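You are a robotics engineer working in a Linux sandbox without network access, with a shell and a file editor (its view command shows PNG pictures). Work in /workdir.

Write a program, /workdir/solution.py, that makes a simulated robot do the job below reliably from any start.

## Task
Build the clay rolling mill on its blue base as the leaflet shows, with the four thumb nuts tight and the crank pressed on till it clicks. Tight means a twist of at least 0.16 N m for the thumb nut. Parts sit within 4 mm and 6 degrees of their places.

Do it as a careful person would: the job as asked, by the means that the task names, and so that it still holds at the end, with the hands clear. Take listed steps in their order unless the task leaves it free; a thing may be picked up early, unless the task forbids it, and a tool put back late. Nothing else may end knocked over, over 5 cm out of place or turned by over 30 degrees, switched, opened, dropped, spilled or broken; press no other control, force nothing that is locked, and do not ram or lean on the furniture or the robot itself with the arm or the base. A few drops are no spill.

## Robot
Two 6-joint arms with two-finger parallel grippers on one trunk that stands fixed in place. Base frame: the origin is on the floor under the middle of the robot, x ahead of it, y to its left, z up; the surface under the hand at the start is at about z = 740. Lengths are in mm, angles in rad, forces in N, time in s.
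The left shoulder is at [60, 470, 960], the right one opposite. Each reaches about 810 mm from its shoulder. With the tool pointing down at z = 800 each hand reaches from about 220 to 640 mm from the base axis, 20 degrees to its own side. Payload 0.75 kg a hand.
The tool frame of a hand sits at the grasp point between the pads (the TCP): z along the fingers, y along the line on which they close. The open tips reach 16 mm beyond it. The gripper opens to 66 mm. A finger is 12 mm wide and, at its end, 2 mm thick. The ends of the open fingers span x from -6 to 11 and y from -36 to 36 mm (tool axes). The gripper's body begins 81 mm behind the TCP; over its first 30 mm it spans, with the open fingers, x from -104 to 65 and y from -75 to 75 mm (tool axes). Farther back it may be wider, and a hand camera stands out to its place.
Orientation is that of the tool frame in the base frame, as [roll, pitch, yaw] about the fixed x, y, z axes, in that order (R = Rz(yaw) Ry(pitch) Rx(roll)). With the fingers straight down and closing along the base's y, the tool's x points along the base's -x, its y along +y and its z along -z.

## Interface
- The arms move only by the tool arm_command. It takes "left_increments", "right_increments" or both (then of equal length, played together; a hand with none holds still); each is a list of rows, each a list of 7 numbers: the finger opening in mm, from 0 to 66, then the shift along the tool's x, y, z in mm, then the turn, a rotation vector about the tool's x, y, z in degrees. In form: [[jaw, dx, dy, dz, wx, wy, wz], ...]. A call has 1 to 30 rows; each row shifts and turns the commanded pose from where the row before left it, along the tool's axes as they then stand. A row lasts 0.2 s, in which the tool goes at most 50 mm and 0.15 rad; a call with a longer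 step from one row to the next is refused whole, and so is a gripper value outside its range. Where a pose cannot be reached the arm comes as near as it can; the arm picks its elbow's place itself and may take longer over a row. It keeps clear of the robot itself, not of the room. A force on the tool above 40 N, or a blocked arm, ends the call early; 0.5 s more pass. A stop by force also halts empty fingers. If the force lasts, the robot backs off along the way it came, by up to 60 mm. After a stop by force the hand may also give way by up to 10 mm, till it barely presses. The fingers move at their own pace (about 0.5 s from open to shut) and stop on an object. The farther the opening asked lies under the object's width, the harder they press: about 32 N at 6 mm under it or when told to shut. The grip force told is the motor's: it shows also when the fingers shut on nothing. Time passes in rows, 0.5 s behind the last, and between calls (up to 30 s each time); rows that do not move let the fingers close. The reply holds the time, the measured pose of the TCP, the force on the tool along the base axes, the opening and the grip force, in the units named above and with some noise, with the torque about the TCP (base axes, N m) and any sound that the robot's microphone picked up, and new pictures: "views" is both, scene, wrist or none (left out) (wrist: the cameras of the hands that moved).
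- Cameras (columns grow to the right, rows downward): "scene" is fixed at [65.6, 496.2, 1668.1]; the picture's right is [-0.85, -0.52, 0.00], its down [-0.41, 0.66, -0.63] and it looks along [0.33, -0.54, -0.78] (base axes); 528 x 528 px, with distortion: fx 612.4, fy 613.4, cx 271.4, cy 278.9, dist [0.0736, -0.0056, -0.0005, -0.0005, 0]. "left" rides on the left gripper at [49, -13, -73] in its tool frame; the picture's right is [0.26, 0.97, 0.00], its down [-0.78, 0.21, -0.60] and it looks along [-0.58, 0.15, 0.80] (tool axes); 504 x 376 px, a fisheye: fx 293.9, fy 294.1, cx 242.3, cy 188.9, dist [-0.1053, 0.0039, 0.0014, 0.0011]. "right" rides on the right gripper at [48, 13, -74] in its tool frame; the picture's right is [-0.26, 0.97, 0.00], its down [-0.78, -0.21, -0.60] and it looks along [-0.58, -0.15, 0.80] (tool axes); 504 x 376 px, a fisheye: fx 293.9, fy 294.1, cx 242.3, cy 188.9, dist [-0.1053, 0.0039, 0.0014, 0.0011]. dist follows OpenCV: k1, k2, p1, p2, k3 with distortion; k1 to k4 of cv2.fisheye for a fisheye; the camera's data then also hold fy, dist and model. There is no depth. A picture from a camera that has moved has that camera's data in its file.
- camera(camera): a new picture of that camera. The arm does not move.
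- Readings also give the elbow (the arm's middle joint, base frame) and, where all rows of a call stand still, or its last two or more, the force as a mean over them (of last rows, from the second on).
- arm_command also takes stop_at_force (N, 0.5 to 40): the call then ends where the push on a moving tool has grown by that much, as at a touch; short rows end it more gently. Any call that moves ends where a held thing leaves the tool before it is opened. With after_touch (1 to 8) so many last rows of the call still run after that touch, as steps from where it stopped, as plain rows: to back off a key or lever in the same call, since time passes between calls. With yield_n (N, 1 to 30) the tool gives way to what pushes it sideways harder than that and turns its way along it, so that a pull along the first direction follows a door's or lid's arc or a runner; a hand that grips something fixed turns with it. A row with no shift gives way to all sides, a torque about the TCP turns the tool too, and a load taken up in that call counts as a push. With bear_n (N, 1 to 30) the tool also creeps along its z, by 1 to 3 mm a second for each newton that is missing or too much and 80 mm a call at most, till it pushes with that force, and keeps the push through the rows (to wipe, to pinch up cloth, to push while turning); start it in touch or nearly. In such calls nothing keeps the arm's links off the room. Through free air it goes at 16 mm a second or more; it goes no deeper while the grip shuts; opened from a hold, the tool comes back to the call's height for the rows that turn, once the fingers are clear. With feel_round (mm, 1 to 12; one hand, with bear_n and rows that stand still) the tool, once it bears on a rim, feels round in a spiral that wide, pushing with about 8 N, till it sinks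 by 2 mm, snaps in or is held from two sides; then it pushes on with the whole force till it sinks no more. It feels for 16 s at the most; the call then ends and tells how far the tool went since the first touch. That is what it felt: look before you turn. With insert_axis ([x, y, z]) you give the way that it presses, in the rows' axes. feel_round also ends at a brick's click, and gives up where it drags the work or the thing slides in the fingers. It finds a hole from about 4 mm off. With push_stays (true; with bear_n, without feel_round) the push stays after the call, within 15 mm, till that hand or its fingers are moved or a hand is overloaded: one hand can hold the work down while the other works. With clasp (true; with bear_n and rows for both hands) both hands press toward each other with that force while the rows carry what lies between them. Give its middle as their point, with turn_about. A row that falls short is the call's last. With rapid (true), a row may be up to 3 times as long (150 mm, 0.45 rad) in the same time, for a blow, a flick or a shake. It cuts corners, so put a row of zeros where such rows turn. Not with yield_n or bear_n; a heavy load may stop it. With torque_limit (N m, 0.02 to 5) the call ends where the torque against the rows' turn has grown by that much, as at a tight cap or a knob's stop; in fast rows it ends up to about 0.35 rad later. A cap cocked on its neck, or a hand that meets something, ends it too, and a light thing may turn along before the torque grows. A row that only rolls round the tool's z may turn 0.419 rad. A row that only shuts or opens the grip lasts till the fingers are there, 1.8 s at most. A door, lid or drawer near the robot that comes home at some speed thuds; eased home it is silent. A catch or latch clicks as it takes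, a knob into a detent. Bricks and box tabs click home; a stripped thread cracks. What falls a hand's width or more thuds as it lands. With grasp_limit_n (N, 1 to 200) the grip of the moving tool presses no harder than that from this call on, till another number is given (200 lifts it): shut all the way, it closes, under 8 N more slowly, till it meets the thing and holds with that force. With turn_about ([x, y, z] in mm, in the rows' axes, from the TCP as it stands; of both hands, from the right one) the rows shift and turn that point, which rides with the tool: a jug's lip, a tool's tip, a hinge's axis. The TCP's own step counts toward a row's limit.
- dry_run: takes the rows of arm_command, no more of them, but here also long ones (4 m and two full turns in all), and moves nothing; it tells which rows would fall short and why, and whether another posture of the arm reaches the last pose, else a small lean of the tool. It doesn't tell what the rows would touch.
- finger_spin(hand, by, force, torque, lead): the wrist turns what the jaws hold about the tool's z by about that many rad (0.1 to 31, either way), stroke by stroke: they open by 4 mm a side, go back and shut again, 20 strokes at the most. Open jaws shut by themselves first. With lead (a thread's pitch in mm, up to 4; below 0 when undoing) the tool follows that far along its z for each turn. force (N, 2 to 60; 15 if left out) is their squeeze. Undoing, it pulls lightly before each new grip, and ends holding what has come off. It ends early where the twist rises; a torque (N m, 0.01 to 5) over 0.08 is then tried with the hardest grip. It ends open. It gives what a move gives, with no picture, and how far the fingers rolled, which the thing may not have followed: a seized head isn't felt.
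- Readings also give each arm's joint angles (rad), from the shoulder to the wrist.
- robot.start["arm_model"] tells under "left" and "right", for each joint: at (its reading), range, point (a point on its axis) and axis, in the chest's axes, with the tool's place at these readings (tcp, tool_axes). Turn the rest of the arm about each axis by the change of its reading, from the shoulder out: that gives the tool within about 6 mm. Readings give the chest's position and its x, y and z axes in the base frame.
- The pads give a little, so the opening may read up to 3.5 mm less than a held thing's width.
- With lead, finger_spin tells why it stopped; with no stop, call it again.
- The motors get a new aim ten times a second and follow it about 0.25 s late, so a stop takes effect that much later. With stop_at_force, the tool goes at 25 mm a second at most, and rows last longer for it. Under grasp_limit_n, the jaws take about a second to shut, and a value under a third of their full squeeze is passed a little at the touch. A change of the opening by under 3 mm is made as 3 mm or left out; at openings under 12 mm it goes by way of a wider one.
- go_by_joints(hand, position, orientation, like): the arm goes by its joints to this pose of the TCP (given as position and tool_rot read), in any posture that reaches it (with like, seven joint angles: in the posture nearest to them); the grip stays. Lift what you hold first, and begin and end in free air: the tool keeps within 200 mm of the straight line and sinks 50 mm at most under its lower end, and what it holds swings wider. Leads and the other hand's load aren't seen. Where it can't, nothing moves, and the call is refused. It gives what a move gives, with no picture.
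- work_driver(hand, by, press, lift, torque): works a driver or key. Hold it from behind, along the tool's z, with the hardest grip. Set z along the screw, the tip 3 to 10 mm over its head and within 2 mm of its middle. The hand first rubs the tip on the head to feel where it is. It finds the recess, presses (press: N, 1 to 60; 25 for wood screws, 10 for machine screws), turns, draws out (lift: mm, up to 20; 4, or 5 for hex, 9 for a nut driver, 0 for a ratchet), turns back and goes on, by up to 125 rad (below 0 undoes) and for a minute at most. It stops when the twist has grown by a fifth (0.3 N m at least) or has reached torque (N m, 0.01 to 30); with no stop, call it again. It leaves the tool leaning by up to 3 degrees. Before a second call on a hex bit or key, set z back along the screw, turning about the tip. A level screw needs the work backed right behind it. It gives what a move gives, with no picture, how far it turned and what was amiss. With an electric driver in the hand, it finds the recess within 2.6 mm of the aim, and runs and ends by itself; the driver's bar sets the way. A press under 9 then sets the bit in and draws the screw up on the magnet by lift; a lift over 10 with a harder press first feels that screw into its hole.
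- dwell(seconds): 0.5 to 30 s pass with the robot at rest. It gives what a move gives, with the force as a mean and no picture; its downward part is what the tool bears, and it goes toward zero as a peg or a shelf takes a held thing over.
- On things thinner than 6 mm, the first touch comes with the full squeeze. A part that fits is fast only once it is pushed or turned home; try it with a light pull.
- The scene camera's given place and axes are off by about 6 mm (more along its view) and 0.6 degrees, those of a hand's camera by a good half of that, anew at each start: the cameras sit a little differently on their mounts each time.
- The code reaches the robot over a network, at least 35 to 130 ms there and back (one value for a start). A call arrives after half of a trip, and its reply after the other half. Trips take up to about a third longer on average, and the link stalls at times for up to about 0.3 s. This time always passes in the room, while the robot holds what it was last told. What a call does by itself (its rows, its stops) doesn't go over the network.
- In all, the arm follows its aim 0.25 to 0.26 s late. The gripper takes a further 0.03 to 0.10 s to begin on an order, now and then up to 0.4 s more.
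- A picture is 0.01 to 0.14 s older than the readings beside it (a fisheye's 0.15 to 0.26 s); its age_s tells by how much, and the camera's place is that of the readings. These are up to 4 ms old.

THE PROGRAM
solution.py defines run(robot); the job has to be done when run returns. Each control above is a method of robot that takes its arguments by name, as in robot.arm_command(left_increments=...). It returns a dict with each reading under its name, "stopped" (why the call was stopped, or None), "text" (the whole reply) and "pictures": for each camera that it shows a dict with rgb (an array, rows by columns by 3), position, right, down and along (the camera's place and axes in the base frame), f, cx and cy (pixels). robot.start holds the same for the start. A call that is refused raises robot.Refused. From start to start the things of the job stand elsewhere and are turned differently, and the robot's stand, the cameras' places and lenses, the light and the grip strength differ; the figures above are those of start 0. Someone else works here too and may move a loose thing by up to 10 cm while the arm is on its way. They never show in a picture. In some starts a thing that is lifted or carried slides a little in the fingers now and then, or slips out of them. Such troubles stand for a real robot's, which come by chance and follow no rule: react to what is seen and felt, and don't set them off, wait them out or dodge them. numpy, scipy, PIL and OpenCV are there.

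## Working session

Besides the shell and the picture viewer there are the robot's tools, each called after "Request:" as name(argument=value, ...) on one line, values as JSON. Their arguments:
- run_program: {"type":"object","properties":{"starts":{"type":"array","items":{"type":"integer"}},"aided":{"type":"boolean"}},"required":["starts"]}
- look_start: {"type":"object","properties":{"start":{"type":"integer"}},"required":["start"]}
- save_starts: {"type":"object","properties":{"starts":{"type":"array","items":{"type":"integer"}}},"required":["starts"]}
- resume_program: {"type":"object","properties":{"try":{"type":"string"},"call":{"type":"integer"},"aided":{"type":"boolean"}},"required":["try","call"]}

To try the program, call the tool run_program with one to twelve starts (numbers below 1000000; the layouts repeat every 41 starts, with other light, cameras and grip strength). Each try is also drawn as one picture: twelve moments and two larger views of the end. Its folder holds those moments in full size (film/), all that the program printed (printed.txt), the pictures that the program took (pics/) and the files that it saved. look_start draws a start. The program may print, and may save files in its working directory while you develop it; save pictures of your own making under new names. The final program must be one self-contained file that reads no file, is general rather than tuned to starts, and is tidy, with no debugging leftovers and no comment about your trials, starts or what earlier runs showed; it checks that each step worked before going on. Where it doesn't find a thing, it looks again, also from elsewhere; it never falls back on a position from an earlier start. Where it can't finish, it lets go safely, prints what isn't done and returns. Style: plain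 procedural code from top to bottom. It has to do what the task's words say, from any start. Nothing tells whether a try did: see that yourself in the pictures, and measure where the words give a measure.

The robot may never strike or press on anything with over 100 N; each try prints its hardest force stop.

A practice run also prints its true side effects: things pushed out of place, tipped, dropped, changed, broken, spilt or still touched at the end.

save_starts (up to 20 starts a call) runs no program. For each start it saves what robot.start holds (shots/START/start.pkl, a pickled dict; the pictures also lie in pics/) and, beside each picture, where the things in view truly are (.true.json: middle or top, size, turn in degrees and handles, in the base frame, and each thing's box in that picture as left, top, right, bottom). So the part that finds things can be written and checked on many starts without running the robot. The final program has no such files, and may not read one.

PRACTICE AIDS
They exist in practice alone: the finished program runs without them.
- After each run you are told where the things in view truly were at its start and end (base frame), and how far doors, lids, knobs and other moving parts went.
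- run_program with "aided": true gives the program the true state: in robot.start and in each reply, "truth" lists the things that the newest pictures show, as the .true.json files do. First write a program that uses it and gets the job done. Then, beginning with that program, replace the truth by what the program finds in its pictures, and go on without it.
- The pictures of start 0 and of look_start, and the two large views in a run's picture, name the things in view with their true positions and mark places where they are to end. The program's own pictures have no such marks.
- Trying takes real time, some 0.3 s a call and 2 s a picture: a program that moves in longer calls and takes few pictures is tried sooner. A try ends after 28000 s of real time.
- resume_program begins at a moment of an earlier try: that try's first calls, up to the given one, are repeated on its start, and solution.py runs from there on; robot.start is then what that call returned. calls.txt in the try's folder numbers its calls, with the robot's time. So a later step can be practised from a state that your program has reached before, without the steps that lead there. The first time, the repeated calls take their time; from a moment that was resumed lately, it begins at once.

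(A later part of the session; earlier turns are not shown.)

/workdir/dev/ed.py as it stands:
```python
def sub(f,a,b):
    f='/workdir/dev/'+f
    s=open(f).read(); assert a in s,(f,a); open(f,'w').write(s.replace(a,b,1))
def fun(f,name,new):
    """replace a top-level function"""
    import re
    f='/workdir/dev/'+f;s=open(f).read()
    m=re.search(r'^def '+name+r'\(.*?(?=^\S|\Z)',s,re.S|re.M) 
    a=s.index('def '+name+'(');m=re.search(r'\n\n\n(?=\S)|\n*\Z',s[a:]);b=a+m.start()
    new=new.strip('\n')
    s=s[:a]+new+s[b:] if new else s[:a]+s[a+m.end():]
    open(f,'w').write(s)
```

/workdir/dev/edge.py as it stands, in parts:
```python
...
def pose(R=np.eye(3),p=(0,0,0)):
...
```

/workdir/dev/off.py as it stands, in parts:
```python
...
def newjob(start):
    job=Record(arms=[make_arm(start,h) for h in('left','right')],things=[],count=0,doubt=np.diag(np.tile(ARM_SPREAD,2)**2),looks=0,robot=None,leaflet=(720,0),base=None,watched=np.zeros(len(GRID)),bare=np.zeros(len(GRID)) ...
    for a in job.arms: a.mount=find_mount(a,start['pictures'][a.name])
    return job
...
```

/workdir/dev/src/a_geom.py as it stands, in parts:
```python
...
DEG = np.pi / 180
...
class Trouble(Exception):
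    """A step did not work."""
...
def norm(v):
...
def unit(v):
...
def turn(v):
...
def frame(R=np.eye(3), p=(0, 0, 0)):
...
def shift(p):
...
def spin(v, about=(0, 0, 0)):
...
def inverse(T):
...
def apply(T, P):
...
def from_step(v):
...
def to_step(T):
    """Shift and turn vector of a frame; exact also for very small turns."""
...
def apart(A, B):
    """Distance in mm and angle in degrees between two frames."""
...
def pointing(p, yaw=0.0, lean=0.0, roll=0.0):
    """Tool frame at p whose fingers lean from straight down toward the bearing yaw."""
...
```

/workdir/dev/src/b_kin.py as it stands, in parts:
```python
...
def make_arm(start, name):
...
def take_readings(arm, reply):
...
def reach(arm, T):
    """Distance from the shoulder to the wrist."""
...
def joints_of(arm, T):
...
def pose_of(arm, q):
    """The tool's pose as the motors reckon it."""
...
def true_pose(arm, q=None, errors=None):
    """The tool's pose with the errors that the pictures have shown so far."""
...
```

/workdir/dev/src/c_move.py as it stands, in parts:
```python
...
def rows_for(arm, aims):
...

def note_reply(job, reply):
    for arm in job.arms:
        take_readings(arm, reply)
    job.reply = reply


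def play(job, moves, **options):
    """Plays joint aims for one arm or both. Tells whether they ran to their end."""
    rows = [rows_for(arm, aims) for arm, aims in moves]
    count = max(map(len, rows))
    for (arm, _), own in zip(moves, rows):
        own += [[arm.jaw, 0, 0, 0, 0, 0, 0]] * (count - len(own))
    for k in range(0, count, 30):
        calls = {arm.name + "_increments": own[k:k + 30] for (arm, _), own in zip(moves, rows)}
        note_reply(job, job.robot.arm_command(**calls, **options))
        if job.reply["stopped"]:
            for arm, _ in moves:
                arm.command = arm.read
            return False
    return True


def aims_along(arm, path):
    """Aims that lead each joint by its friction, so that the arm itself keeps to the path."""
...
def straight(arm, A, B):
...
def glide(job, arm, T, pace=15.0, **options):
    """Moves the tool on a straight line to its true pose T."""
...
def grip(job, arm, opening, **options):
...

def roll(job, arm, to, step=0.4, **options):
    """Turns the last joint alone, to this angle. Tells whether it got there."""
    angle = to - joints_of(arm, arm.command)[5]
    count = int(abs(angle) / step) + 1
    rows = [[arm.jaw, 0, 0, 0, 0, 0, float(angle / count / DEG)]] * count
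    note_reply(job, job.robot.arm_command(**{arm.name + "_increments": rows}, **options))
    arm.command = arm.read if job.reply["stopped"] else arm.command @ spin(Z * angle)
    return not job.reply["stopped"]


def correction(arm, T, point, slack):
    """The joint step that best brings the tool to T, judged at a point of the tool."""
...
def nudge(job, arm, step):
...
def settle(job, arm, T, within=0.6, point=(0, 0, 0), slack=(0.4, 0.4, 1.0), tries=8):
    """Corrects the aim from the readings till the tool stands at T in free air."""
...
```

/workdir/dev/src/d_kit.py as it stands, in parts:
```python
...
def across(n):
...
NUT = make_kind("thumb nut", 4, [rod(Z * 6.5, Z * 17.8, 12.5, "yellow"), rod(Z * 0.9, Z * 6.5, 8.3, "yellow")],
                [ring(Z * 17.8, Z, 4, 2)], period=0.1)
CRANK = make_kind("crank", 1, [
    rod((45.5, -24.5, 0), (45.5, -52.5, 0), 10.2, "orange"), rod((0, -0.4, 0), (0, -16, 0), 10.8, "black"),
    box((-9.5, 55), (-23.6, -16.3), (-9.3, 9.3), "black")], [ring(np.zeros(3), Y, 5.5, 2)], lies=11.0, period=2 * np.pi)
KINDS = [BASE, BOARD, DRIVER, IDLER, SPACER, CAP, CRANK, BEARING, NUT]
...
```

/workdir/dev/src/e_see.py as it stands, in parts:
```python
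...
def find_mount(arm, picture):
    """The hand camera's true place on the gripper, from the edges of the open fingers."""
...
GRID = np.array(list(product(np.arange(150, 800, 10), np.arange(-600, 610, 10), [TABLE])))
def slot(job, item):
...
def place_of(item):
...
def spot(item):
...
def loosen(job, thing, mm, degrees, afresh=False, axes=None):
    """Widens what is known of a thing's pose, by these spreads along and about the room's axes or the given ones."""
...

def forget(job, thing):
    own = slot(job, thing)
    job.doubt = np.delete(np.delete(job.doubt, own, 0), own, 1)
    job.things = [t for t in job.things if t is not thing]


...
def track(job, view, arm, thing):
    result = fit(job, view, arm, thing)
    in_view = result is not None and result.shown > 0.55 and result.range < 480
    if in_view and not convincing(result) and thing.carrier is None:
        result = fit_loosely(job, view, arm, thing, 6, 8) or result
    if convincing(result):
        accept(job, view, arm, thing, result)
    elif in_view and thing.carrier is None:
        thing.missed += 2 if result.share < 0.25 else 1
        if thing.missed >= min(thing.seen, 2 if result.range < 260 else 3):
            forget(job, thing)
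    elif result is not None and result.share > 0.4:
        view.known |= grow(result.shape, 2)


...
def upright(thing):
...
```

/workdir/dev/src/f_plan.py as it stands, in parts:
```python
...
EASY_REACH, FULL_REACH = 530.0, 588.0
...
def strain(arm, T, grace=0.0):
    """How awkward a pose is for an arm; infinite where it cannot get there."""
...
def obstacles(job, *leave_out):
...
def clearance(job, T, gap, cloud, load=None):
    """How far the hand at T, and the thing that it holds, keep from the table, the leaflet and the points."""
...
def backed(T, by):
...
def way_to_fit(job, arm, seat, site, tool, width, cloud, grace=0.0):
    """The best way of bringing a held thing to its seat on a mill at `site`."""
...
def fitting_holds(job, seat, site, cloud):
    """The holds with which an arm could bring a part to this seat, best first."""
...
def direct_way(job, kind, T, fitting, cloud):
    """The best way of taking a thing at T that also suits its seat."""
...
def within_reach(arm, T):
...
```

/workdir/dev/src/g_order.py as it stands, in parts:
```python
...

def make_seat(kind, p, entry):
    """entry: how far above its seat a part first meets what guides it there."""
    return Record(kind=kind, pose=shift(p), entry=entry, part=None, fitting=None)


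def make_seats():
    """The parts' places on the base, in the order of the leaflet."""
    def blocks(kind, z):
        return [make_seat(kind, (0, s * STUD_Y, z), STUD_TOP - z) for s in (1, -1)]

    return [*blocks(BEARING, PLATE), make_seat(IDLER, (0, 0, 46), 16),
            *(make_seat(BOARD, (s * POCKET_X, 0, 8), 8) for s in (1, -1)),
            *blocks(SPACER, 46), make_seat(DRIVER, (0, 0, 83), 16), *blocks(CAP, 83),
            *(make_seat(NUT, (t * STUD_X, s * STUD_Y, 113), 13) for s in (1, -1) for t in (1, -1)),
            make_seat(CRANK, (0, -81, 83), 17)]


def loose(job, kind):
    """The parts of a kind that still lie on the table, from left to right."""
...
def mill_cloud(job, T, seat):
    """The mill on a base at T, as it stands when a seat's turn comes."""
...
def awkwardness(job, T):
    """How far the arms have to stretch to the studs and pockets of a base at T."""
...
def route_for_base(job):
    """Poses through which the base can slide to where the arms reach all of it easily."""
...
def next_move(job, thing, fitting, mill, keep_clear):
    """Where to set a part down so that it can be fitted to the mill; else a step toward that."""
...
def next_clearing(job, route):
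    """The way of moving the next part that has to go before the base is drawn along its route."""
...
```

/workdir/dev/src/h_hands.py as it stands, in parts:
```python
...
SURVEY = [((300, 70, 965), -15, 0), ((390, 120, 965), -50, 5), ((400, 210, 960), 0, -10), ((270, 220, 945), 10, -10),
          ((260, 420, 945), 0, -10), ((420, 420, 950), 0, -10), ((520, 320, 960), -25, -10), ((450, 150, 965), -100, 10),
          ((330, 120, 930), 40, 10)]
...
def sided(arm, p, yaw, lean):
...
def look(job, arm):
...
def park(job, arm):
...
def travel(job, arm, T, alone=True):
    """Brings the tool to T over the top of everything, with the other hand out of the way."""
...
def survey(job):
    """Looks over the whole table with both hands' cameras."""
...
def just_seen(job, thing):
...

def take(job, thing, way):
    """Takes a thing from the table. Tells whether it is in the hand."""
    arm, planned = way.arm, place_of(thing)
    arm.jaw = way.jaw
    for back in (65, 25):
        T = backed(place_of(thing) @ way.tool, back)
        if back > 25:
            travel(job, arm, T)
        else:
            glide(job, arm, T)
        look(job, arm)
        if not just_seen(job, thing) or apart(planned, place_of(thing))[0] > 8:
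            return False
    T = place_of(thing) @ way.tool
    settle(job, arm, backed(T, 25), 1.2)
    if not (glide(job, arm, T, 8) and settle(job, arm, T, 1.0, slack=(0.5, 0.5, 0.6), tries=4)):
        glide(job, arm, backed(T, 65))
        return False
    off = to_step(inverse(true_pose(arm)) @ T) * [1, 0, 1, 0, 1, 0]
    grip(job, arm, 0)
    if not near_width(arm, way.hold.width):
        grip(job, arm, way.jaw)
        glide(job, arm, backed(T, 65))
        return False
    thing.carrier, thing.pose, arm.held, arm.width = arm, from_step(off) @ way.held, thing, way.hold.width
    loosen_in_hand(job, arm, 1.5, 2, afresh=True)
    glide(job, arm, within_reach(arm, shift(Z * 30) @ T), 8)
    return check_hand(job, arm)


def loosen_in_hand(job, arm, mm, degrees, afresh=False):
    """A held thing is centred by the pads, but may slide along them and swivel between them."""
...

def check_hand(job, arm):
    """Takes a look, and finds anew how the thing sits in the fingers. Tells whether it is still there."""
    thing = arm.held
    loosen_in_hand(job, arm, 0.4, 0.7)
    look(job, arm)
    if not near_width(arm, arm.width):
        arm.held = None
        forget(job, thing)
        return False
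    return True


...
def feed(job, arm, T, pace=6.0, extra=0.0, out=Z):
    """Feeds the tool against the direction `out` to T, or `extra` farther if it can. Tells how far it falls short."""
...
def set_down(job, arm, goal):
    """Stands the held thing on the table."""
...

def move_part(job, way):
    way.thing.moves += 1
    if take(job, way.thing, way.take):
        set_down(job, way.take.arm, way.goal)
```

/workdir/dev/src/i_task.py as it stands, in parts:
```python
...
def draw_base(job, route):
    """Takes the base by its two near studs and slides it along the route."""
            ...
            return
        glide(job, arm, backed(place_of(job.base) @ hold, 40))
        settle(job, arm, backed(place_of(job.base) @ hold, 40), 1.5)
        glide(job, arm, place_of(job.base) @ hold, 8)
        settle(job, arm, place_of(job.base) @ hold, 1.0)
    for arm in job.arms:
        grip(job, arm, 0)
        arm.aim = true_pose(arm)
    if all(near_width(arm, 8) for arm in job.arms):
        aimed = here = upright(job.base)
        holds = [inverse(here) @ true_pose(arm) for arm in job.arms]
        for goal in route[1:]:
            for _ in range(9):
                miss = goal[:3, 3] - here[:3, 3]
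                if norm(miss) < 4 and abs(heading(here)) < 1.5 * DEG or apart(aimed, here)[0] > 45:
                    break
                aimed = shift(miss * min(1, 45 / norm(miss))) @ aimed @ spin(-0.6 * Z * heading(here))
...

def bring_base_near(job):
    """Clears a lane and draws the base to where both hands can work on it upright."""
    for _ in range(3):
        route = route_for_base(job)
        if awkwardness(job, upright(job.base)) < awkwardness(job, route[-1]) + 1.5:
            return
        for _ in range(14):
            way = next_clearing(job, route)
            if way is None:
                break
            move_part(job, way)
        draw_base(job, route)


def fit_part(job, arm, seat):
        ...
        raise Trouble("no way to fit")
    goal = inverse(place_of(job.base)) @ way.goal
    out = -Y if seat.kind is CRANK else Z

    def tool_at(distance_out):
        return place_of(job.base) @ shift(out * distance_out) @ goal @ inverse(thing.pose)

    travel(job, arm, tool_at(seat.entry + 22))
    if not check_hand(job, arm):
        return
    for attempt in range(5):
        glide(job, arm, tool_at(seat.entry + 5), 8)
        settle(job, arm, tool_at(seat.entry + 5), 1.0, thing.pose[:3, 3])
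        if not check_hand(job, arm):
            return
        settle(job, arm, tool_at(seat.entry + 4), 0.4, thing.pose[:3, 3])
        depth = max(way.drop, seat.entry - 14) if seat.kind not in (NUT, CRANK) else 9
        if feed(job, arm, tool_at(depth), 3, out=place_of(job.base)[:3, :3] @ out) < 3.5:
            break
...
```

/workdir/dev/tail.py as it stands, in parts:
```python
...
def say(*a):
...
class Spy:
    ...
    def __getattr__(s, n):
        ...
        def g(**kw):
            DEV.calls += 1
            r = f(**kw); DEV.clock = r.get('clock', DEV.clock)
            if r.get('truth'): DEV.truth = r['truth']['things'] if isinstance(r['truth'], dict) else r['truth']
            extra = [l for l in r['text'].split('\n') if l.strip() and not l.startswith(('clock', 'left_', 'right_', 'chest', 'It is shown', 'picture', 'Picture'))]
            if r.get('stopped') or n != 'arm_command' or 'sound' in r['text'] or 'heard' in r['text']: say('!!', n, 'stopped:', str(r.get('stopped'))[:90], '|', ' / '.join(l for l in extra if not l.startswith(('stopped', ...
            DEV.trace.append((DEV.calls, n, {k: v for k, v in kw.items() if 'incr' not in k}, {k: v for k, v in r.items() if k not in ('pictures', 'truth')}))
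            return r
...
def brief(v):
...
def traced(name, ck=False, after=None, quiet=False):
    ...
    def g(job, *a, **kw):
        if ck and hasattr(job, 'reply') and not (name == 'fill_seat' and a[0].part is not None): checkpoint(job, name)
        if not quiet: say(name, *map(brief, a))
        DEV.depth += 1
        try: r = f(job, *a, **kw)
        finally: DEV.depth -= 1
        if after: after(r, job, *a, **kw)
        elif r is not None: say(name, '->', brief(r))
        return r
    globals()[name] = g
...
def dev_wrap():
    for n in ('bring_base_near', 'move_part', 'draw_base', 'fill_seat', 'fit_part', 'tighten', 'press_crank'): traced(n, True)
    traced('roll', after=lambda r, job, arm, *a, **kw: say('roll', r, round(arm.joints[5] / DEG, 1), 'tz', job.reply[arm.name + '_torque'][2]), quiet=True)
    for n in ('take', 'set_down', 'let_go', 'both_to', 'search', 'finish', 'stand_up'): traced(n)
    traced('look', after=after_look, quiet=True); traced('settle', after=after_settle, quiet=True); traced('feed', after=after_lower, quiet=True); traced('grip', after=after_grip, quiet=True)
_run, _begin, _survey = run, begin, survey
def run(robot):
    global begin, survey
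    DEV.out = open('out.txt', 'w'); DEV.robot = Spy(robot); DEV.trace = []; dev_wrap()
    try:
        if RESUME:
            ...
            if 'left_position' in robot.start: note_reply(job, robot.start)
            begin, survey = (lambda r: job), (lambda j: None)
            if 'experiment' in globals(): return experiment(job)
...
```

```bash
cd /workdir/dev
python3 - <<'E'
from ed import *
# ---- moves
fun('src/c_move.py','note_reply','''def note_reply(job, reply):
    for arm in job.arms:
        take_readings(arm, reply)
    job.reply = reply
    job.clicked |= any(sound in str(reply.get("heard")) for sound in ("snap", "click"))


def near_width(arm, width):
    return -4.5 < arm.gap - width < 2.5


def send(job, moves, **options):
    """Sends rows for one arm or both. Tells whether they ran to their end."""
    note_reply(job, job.robot.arm_command(**{arm.name + "_increments": rows for arm, rows in moves}, **options))
    for arm, _ in moves:
        if job.reply["stopped"]:
            arm.command = arm.read
        if arm.held is not None and arm.jaw == 0 and arm.gap < arm.width - 4.5:
            thing = arm.held
            forget(job, thing)
            arm.held = None
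            raise Trouble(f"the {thing.kind.name} slipped out of the fingers")
    return not job.reply["stopped"]''')
fun('src/c_move.py','play','''def play(job, moves, **options):
    """Plays joint aims for one arm or both. Tells whether they ran to their end."""
    moves = [(arm, rows_for(arm, aims)) for arm, aims in moves]
    count = max(len(rows) for _, rows in moves)
    for arm, rows in moves:
        rows += [[arm.jaw, 0, 0, 0, 0, 0, 0]] * (count - len(rows))
    return all(send(job, [(arm, rows[k:k + 30]) for arm, rows in moves], **options) for k in range(0, count, 30))''')
fun('src/c_move.py','roll','''def roll(job, arm, to, step=0.4, **options):
    """Turns the last joint alone, to this angle. Tells whether it got there."""
    angle = to - joints_of(arm, arm.command)[5]
    count = int(abs(angle) / step) + 1
    arm.command = arm.command @ spin(Z * angle)
    return send(job, [(arm, [[arm.jaw, 0, 0, 0, 0, 0, float(angle / count / DEG)]] * count)], **options)''')
# ---- seeing
fun('src/e_see.py','forget','''def forget(job, thing):
    job.last_place[thing.kind.name] = spot(thing)
    own = slot(job, thing)
    job.doubt = np.delete(np.delete(job.doubt, own, 0), own, 1)
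    job.things = [t for t in job.things if t is not thing]''')
sub('src/e_see.py','''    job.last_place[thing.kind.name] = spot(thing)
''','''    if thing.seen:
        job.last_place[thing.kind.name] = spot(thing)
''')
sub('src/e_see.py','if thing.missed >= min(thing.seen, 2 if result.range < 260 else 3):','if thing is not job.base and thing.missed >= min(thing.seen, 2 if result.range < 260 else 3):')
# ---- order
fun('src/g_order.py','make_seat','''def make_seat(kind, p, entry, out=Z):
    """entry: how far from its seat, in the direction `out`, a part first meets what guides it there."""
    return Record(kind=kind, pose=shift(p), entry=entry, out=out, part=None, fitting=None)''')
sub('src/g_order.py','make_seat(CRANK, (0, -81, 83), 17)','make_seat(CRANK, (0, -81, 83), 17, -Y)')
# ---- hands
fun('src/h_hands.py','near_width','''def views_of(job, p):
    """Poses from which a hand's camera shows a place and what lies around it, the easiest first."""
    views = []
    for arm, yaw in product(job.arms, range(-180, 180, 60)):
        T = within_reach(arm, pointing((*(p[:2] - 25 * turn(Z * yaw * DEG)[:2, 0]), 945), yaw, -5))
        T = T if reach(arm, T) < FULL_REACH - 20 else shift(-20 * unit((p - arm.shoulder) * [1, 1, 0])) @ T
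        cost = strain(arm, T) + norm(T[:2, 3] - p[:2]) / 15 + abs(yaw) / 60
        if cost < 20 and T[0, 3] > 200 and clearance(job, T, 66, obstacles(job)) > 20:
            views.append((cost, arm, T))
    return [view[1:] for view in sorted(views, key=lambda v: v[0])]


def search(job, kind, found):
    """Looks around where a thing of this kind was last, then over the whole table, till found() holds."""
    views = views_of(job, job.last_place[kind.name])[:4] if kind.name in job.last_place else []
    for arm, T in views + [(arm, sided(arm, *pose)) for arm in job.arms for pose in SURVEY]:
        if found():
            return
        arm.jaw = 66.0
        travel(job, arm, T)
        look(job, arm)
    if not found():
        raise Trouble(f"no {kind.name} is in sight")''')
fun('src/h_hands.py','take','''def take(job, thing, way):
    """Takes a thing from where it lies."""
    arm, planned, name = way.arm, place_of(thing), thing.kind.name
    arm.jaw = way.jaw
    for back in (65, 25):
        T = backed(place_of(thing) @ way.tool, back)
        if back > 25:
            travel(job, arm, T)
        else:
            glide(job, arm, T)
        look(job, arm)
        if not just_seen(job, thing) or apart(planned, place_of(thing))[0] > 8:
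            raise Trouble(f"the {name} is not where it was")
    T = place_of(thing) @ way.tool
    settle(job, arm, backed(T, 25), 1.2, tries=4)
    if not (glide(job, arm, T, 8) and settle(job, arm, T, 1.0, slack=(0.5, 0.5, 0.6), tries=4)):
        glide(job, arm, backed(T, 65))
        raise Trouble(f"the fingers do not get round the {name}")
    off = to_step(inverse(true_pose(arm)) @ T) * [1, 0, 1, 0, 1, 0]
    grip(job, arm, 0)
    if not near_width(arm, way.hold.width):
        grip(job, arm, way.jaw)
        glide(job, arm, backed(T, 65))
        raise Trouble(f"the fingers missed the {name}")
    thing.lay = place_of(thing)
    thing.carrier, thing.pose, arm.held, arm.width = arm, from_step(off) @ way.held, thing, way.hold.width
    loosen_in_hand(job, arm, 1.5, 2, afresh=True)
    glide(job, arm, within_reach(arm, shift(Z * 30) @ T), 8)
    check_hand(job, arm)''')
fun('src/h_hands.py','check_hand','''def check_hand(job, arm):
    """Takes a look, and finds anew how the thing sits in the fingers."""
    loosen_in_hand(job, arm, 0.4, 0.7)
    look(job, arm)
    if not just_seen(job, arm.held):
        loosen_in_hand(job, arm, 4, 8)
        look(job, arm)''')
sub('src/h_hands.py','''    if not check_hand(job, arm):
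        return
    T = goal''','''    check_hand(job, arm)
    T = goal''')
fun('src/h_hands.py','move_part','''def move_part(job, way):
    way.thing.moves += 1
    take(job, way.thing, way.take)
    set_down(job, way.take.arm, way.goal)


def empty_hands(job):
    """Puts back whatever a hand still holds."""
    for arm in job.arms:
        if arm.held is not None:
            set_down(job, arm, arm.held.lay)''')
s=open('src/i_task.py').read()
s=s[:s.index('def bring_base_near(')]+'''def persist(job, tries, step, *arguments):
    """Repeats a step till it tells that it is done. After a mishap it starts anew from what is seen."""
    trouble = Trouble("it takes too many steps")
    for _ in range(tries):
        try:
            empty_hands(job)
            if step(job, *arguments):
                return
        except Trouble as mishap:
            trouble = mishap
    raise trouble


def bring_base_near(job):
    """One step toward having the base where both hands can work on it upright."""
    if job.route is None or apart(job.route[0], place_of(job.base))[0] > 15:
        job.route = route_for_base(job)
    if awkwardness(job, upright(job.base)) < awkwardness(job, job.route[-1]) + 1.5:
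        return True
    for kind in KINDS[1:]:
        search(job, kind, lambda: len(loose(job, kind)) == kind.count)
    way = next_clearing(job, job.route)
    if way is None:
        draw_base(job, job.route)
    else:
        move_part(job, way)
    return False


# ---------------------------------------------------------------- fitting the parts

ROLL_END, PITCH, TIGHT = 2.8, 1.25, 0.3


def tool_for(job, arm, seat, distance_out):
    """Where the tool stands when the part that it holds is that far from its seat."""
    return place_of(job.base) @ shift(seat.out * distance_out) @ seat.goal @ inverse(arm.held.pose)


def aim_at_seat(job, arm, seat):
    """Chooses how the held part is to sit, from how it lies in the fingers now."""
    way = way_to_fit(job, arm, seat, place_of(job.base), inverse(arm.held.pose), arm.width, obstacles(job), 2.5)
    if way.cost == np.inf:
        raise Trouble(f"the {seat.kind.name} cannot be fitted as it is held")
    seat.goal, seat.drop = inverse(place_of(job.base)) @ way.goal, way.drop


def start_part(job, arm, seat):
    """Brings the held part onto its studs or its shaft, or into its grooves or its pocket."""
    aim_at_seat(job, arm, seat)
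    travel(job, arm, tool_for(job, arm, seat, seat.entry + 22))
    check_hand(job, arm)
    aim_at_seat(job, arm, seat)
    depth = 9 if seat.kind in (NUT, CRANK) else max(seat.drop, seat.entry - 14)
    u, v = across(seat.out)
    for aside in (0 * u, 0 * u, u, -u, v, -v):
        glide(job, arm, tool_for(job, arm, seat, seat.entry + 5), 8)
        settle(job, arm, tool_for(job, arm, seat, seat.entry + 5), 1.0, arm.held.pose[:3, 3], tries=5)
        check_hand(job, arm)
        aside = shift(1.5 * aside)
        settle(job, arm, aside @ tool_for(job, arm, seat, seat.entry + 4), 0.4, arm.held.pose[:3, 3])
        if feed(job, arm, aside @ tool_for(job, arm, seat, depth), 3, out=place_of(job.base)[:3, :3] @ seat.out) < 3.5:
            return depth
    glide(job, arm, tool_for(job, arm, seat, seat.entry + 22), 8)
    raise Trouble(f"the {seat.kind.name} does not go in")


def hand_over(job, arm, thing, pose):
    """From now on the base carries the thing."""
    arm.held, thing.carrier, thing.pose = None, job.base, pose
    loosen(job, thing, (0.7, 0.7, 1.5), 0.7, afresh=True)


def lower_part(job, arm, seat, depth):
    """Lowers a block, a roller or a board the rest of its way and lets it go."""
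    while depth > seat.drop:
        depth = max(seat.drop, depth - 30)
        feed(job, arm, tool_for(job, arm, seat, depth), 8)
    grip(job, arm, arm.width + 5)
    hand_over(job, arm, arm.held, seat.goal)
    glide(job, arm, backed(true_pose(arm), 25), 10)


def draw_tight(job, arm):
    """Turns a nut on in small steps. Tells whether the twist has come to TIGHT."""
    twists = [0]
    while len(twists) < 12 and arm.joints[5] < ROLL_END + 0.1:
        roll(job, arm, joints_of(arm, arm.command)[5] + 3 * DEG)
        twists.append(job.reply[arm.name + "_torque"][2])
        if min(twists[-2:]) > TIGHT - 0.05 and max(twists[-2:]) > TIGHT:
            return True
    return False


def tighten(job, arm, seat):
    """Runs the nut that the fingers hold on its stud down the thread, stroke by stroke, and draws it tight."""
    nut, height = arm.held, 7.0
    for _ in range(16):
        before = arm.joints[5]
        met = not roll(job, arm, ROLL_END, 0.4 if height > 3.5 else 0.2, torque_limit=0.12)
        tight = met and draw_tight(job, arm)
        height -= PITCH * (arm.joints[5] - before) / (2 * np.pi)
        grip(job, arm, 37)
        arm.command = pose_of(arm, np.r_[joints_of(arm, arm.command)[:5], arm.joints[5]])
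        hand_over(job, arm, nut, shift(Z * max(height, 0)) @ seat.pose)
        if tight:
            return
        roll(job, arm, -ROLL_END)
        look(job, arm)
        height = nut.pose[2, 3] - seat.pose[2, 3]
        T = frame(true_pose(arm)[:3, :3], apply(place_of(job.base) @ seat.pose, Z * (height + 20.5)))
        settle(job, arm, T, 1.2, slack=(0.5, 0.5, 0.8), tries=3)
        grip(job, arm, 0)
    grip(job, arm, 37)
    raise Trouble("a thumb nut does not come tight")


def push_crank(job, arm, seat):
    """Pushes the held crank along its shaft, ever harder, and corrects each step so that the push stays straight."""
    for _ in range(26):
        left = seat.out @ (inverse(place_of(job.base)) @ place_of(arm.held) - seat.goal)[:3, 3]
        strained = joints_of(arm, arm.command) - arm.joints
        if job.clicked or left < -6:
            return
        if not nudge(job, arm, correction(arm, tool_for(job, arm, seat, left - 2.5), arm.held.pose[:3, 3], (0.5,) * 3)[0]):
            break
    # The joints' friction counts toward the force stop, so a slow push may be stopped too early; a brisk one is not.
    for share in (1.3, 1.6):
        if not job.clicked:
            play(job, [(arm, [arm.joints + share * strained] * 3)])


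def press_crank(job, arm, seat):
    """Presses the crank home and lets it go."""
    job.clicked = False
    push_crank(job, arm, seat)
    play(job, [(arm, [arm.joints])])
    if not job.clicked:
        glide(job, arm, tool_for(job, arm, seat, seat.entry + 15), 5)
        raise Trouble("the crank does not click")
    grip(job, arm, 14)
    hand_over(job, arm, arm.held, seat.goal)
    glide(job, arm, shift(-3 * Y) @ backed(true_pose(arm), 25), 8)


def fit_part(job, arm, seat):
    """Brings the held part to its seat and leaves it there."""
    thing = arm.held
    depth = start_part(job, arm, seat)
    if seat.kind is NUT:
        tighten(job, arm, seat)
    elif seat.kind is CRANK:
        press_crank(job, arm, seat)
    else:
        lower_part(job, arm, seat, depth)
    seat.part = thing
    glide(job, arm, shift(Z * 30) @ true_pose(arm))
    look(job, arm)


def fill_seat(job, seat):
    """One step toward having a part in this seat."""
    search(job, seat.kind, lambda: loose(job, seat.kind))
    thing = loose(job, seat.kind)[0]
    site, cloud = place_of(job.base), obstacles(job, thing)
    fitting = fitting_holds(job, seat, site, cloud)
    way = direct_way(job, seat.kind, place_of(thing), fitting, cloud)
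    if way.cost < np.inf:
        take(job, thing, way)
        fit_part(job, way.arm, seat)
        return True
    way = next_move(job, thing, fitting, mill_cloud(job, site, seat), GRID[:0])
    if way.cost == np.inf:
        raise Trouble(f"no hand gets hold of the {seat.kind.name}")
    move_part(job, way)
    return False


def begin(robot):
    arms = [make_arm(robot.start, name) for name in ("left", "right")]
    for arm in arms:
        arm.mount = find_mount(arm, robot.start["pictures"][arm.name])
    return Record(robot=robot, arms=arms, seats=make_seats(), things=[], base=None, route=None, count=0, looks=0,
                  leaflet=(720, 0), last_place={}, clicked=False, watched=np.zeros(len(GRID)), bare=np.zeros(len(GRID)))


def finish(job):
    """Lets go of everything and takes the hands out of the way."""
    empty_hands(job)
    for arm in job.arms:
        park(job, arm)


def run(robot):
    job = begin(robot)
    try:
        survey(job)
        persist(job, 30, bring_base_near)
        for seat in job.seats:
            if seat.part is None:
                persist(job, 10, fill_seat, seat)
    except Trouble as trouble:
        print("Not finished:", trouble)
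    finish(job)
'''
open('src/i_task.py','w').write(s)
s=open('tail.py').read()
s=s.replace("        try: r = f(job, *a, **kw)\n","        try: r = f(job, *a, **kw)\n        except Trouble as t:\n            if not hasattr(t, 'said'): say('TROUBLE', t); t.said = 1\n            raise\n")
s=s.replace("('take', 'set_down', 'let_go', 'both_to', 'search', 'finish', 'stand_up')","('take', 'set_down', 'finish', 'stand_up', 'lower_part')")
s=s.replace("elif r is not None: say(name, '->', brief(r))","elif r is not None and r is not True and r is not False: say(name, '->', brief(r))")
s=s.replace("    traced('look',","""    def after_fit(r, job, arm, seat):
        t = seat.part; say('SEATED', seat.kind.name, 'seen', just_seen(job, t), to_step(inverse(seat.goal) @ t.pose) / [1, 1, 1, DEG, DEG, DEG])
    traced('fit_part', after=after_fit, quiet=True)
    traced('look',""")
s=s.replace("            begin, survey =","            for k, v in dict(route=None, last_place={}, clicked=False).items(): vars(job).setdefault(k, v)\n            for s_, n_ in zip(job.seats, make_seats()):\n                for k in ('pose', 'entry', 'out'): setattr(s_, k, getattr(n_, k))\n            begin, survey =")
s=s.replace("'sound' in r['text'] or ","").replace("if r.get('stopped') or n","if (r.get('stopped') and 'torque grew' not in r['stopped']) or n")
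open('tail.py','w').write(s)
sub('off.py','leaflet=(720,0),','leaflet=(720,0),last_place={},')
E
./mk.sh 020_start3 750; export OMP_NUM_THREADS=1; cat t3.py | head -30; timeout 500 python3 t3.py '014_*' 2>&1 | tail -20 | cut -c1-220
```

```text
from off import *
from plot import grid
rec=[];ims=[]
for d in sorted(glob.glob('/workdir/runs/'+sys.argv[1])):
    log=pickle.load(open(d+'/log.pkl','rb'));job=newjob(log[0]);t0=time.time();tr=alltruth(log)
    if len(tr)<10: tr=alltruth([dict(truth=json.load(open(f'/workdir/shots/{int(d.split("start")[1])%41}/pics/000_{c}.true.json'))) for c in('scene','left','right')])
    study_all(job,[(job.arms['right' in r['pictures']],r) for r in log[1:]])
    D=[];miss=[];used=set();print([(t.kind.name[:4],*spot(t)[:2].round(),t.seen) for t in job.things] if len(job.things)<10 else '',end='')
    pr=[(spot(t)[:2],T[:2,3]) for k,T in tr for t in job.things if t.kind is k and norm(spot(t)-T[:3,3])<35]
    a,b=np.array(pr).transpose(1,0,2);ca,cb=a.mean(0),b.mean(0);an=np.angle((((a-ca)@[1,1j])*np.conj((b-cb)@[1,1j])).sum());G=shift([*ca,0])@spin(Z*an)@shift([*-cb,0]);tr=[(k,G@T) for k,T in tr];print((ca-cb).round(),end=' ')
    for k,T in tr:
        if k is REST: continue
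        c=[t for t in job.things if t.kind is k and norm(apply(t.pose,k.middle)-apply(T,k.middle))<15]
        if not c: miss.append((k.name,T[:2,3].round()));continue
        t=c[0];used.add(t.number);dy=(heading(t.pose)-heading(T)+k.period/2)%k.period-k.period/2
        D.append([*(apply(t.pose,k.middle)-apply(T,k.middle)),dy/DEG*(k is not NUT),t.seen])
    D=np.array(D)
    print(d[-8:],round(time.time()-t0),'err',np.abs(D[:,:4]-np.median(D[:,:4],0)).max(0),'sd',np.sqrt(np.diag(job.doubt)[56:58]),'minseen',D[:,4].min(),'MISS',miss,'EXTRA',[(t.kind.name,spot(t)[:2].round(),t.seen) for t in job.things if t.number not in used],flush=True)
if len(sys.argv)>2: grid([ims[int(i)] for i in sys.argv[2:]],3)
[1. 3.] 4_start1 17 err [1.71 3.73 1.28 1.07] sd [2.9  3.86] minseen 4.0 MISS [] EXTRA []
[4. 3.] _start13 18 err [1.39 2.15 0.86 0.68] sd [2.9  3.68] minseen 6.0 MISS [] EXTRA []
[ 2. -5.] 4_start2 17 err [1.44 4.32 1.23 0.85] sd [2.89 3.65] minseen 4.0 MISS [] EXTRA []
[ 5. -7.] _start21 20 err [1.71 3.83 0.78 1.19] sd [2.96 4.28] minseen 5.0 MISS [] EXTRA []
[2. 2.] 4_start3 18 err [1.65 3.01 1.09 0.44] sd [2.91 3.66] minseen 5.0 MISS [] EXTRA []
[-1.  5.] 4_start7 22 err [1.16 2.34 0.8  0.94] sd [3.01 3.68] minseen 3.0 MISS [] EXTRA []
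```

Request:
resume_program(try="020_start3", call=750, aided=true)

```text
start 3: the program ran to its end; ended at 1145 s after 0 calls; force stops 0; side effects: none; picture: runs/026_start3/film.png
truly, at the start (base frame, mm): bearing block middle [343.0, 196.0, 755.0], turned 79.0 degrees; bearing block middle [502.0, -350.0, 755.0], turned -118.0 degrees; spacer block middle [343.0, 381.0, 758.0], turned 32.0 degrees; spacer block middle [315.0, -320.0, 758.0], turned -13.0 degrees; cap block middle [595.0, 278.0, 755.0], turned -174.0 degrees; cap block middle [613.0, -50.0, 755.0], turned -168.0 degrees; idle roller middle [447.0, 323.0, 762.0], turned 168.0 degrees; drive roller middle [513.0, 298.0, 762.0], turned 167.0 degrees; feed board middle [508.0, -138.0, 775.0], turned -62.0 degrees; feed board middle [543.0, -276.0, 775.0], turned 0.0 degrees; thumb nut middle [310.0, -31.0, 749.0], turned -45.0 degrees; thumb nut middle [342.0, 281.0, 749.0], turned -83.0 degrees; thumb nut middle [396.0, -181.0, 749.0], turned 81.0 degrees; thumb nut middle [400.0, -82.0, 749.0], turned 127.0 degrees; hand crank middle [399.0, -293.0, 751.0], turned -24.0 degrees; rolling mill base middle [470.0, 50.0, 803.0], turned -90.0 degrees
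truly, at the end (base frame, mm): bearing block middle [335.0, 107.0, 771.0], turned 91.0 degrees; bearing block middle [337.0, -25.0, 771.0], turned 91.0 degrees; spacer block middle [335.0, 108.0, 804.0], turned 91.0 degrees; spacer block middle [338.0, -25.0, 804.0], turned -89.0 degrees; cap block middle [335.0, 107.0, 838.0], turned 91.0 degrees; cap block middle [338.0, -25.0, 838.0], turned 92.0 degrees; idle roller middle [336.0, 41.0, 785.0], turned -179.0 degrees; drive roller middle [337.0, 32.0, 822.0], turned -179.0 degrees; feed board middle [380.0, 42.0, 782.0], turned -89.0 degrees; feed board middle [290.0, 40.0, 782.0], turned 91.0 degrees; thumb nut middle [307.0, 107.0, 862.0], turned -52.0 degrees; thumb nut middle [361.0, 108.0, 862.0], turned -74.0 degrees; thumb nut middle [310.0, -25.0, 862.0], turned 83.0 degrees; thumb nut middle [364.0, -24.0, 862.0], turned 45.0 degrees; hand crank middle [399.0, -293.0, 751.0], turned -24.0 degrees; rolling mill base middle [336.0, 42.0, 803.0], turned -89.0 degrees
CRASH Traceback (most recent call last):
  File "solution.py", line 1955, in run
    if 'left_position' in robot.start: note_reply(job, robot.start)
                                       ~~~~~~~~~~^^^^^^^^^^^^^^^^^^
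  File "solution.py", line 197, in note_reply
    job.clicked |= any(sound in str(reply.get("heard")) for sound in ("snap", "click"))
    ^^^^^^^^^^^
AttributeError: 'types.SimpleNamespace' object has no attribute 'clicked'
```

```bash
cd /workdir && cat runs/026_start3/out.txt | cut -c1-200
```

```text
[ 750] Traceback (most recent call last):
  File "solution.py", line 1955, in run
    if 'left_position' in robot.start: note_reply(job, robot.start)
                                       ~~~~~~~~~~^^^^^^^^^^^^^^^^^^
  File "solution.py", line 197, in note_reply
    job.clicked |= any(sound in str(reply.get("heard")) for sound in ("snap", "click"))
    ^^^^^^^^^^^
AttributeError: 'types.SimpleNamespace' object has no attribute 'clicked'

[ 750] END clock 0 real 0
```

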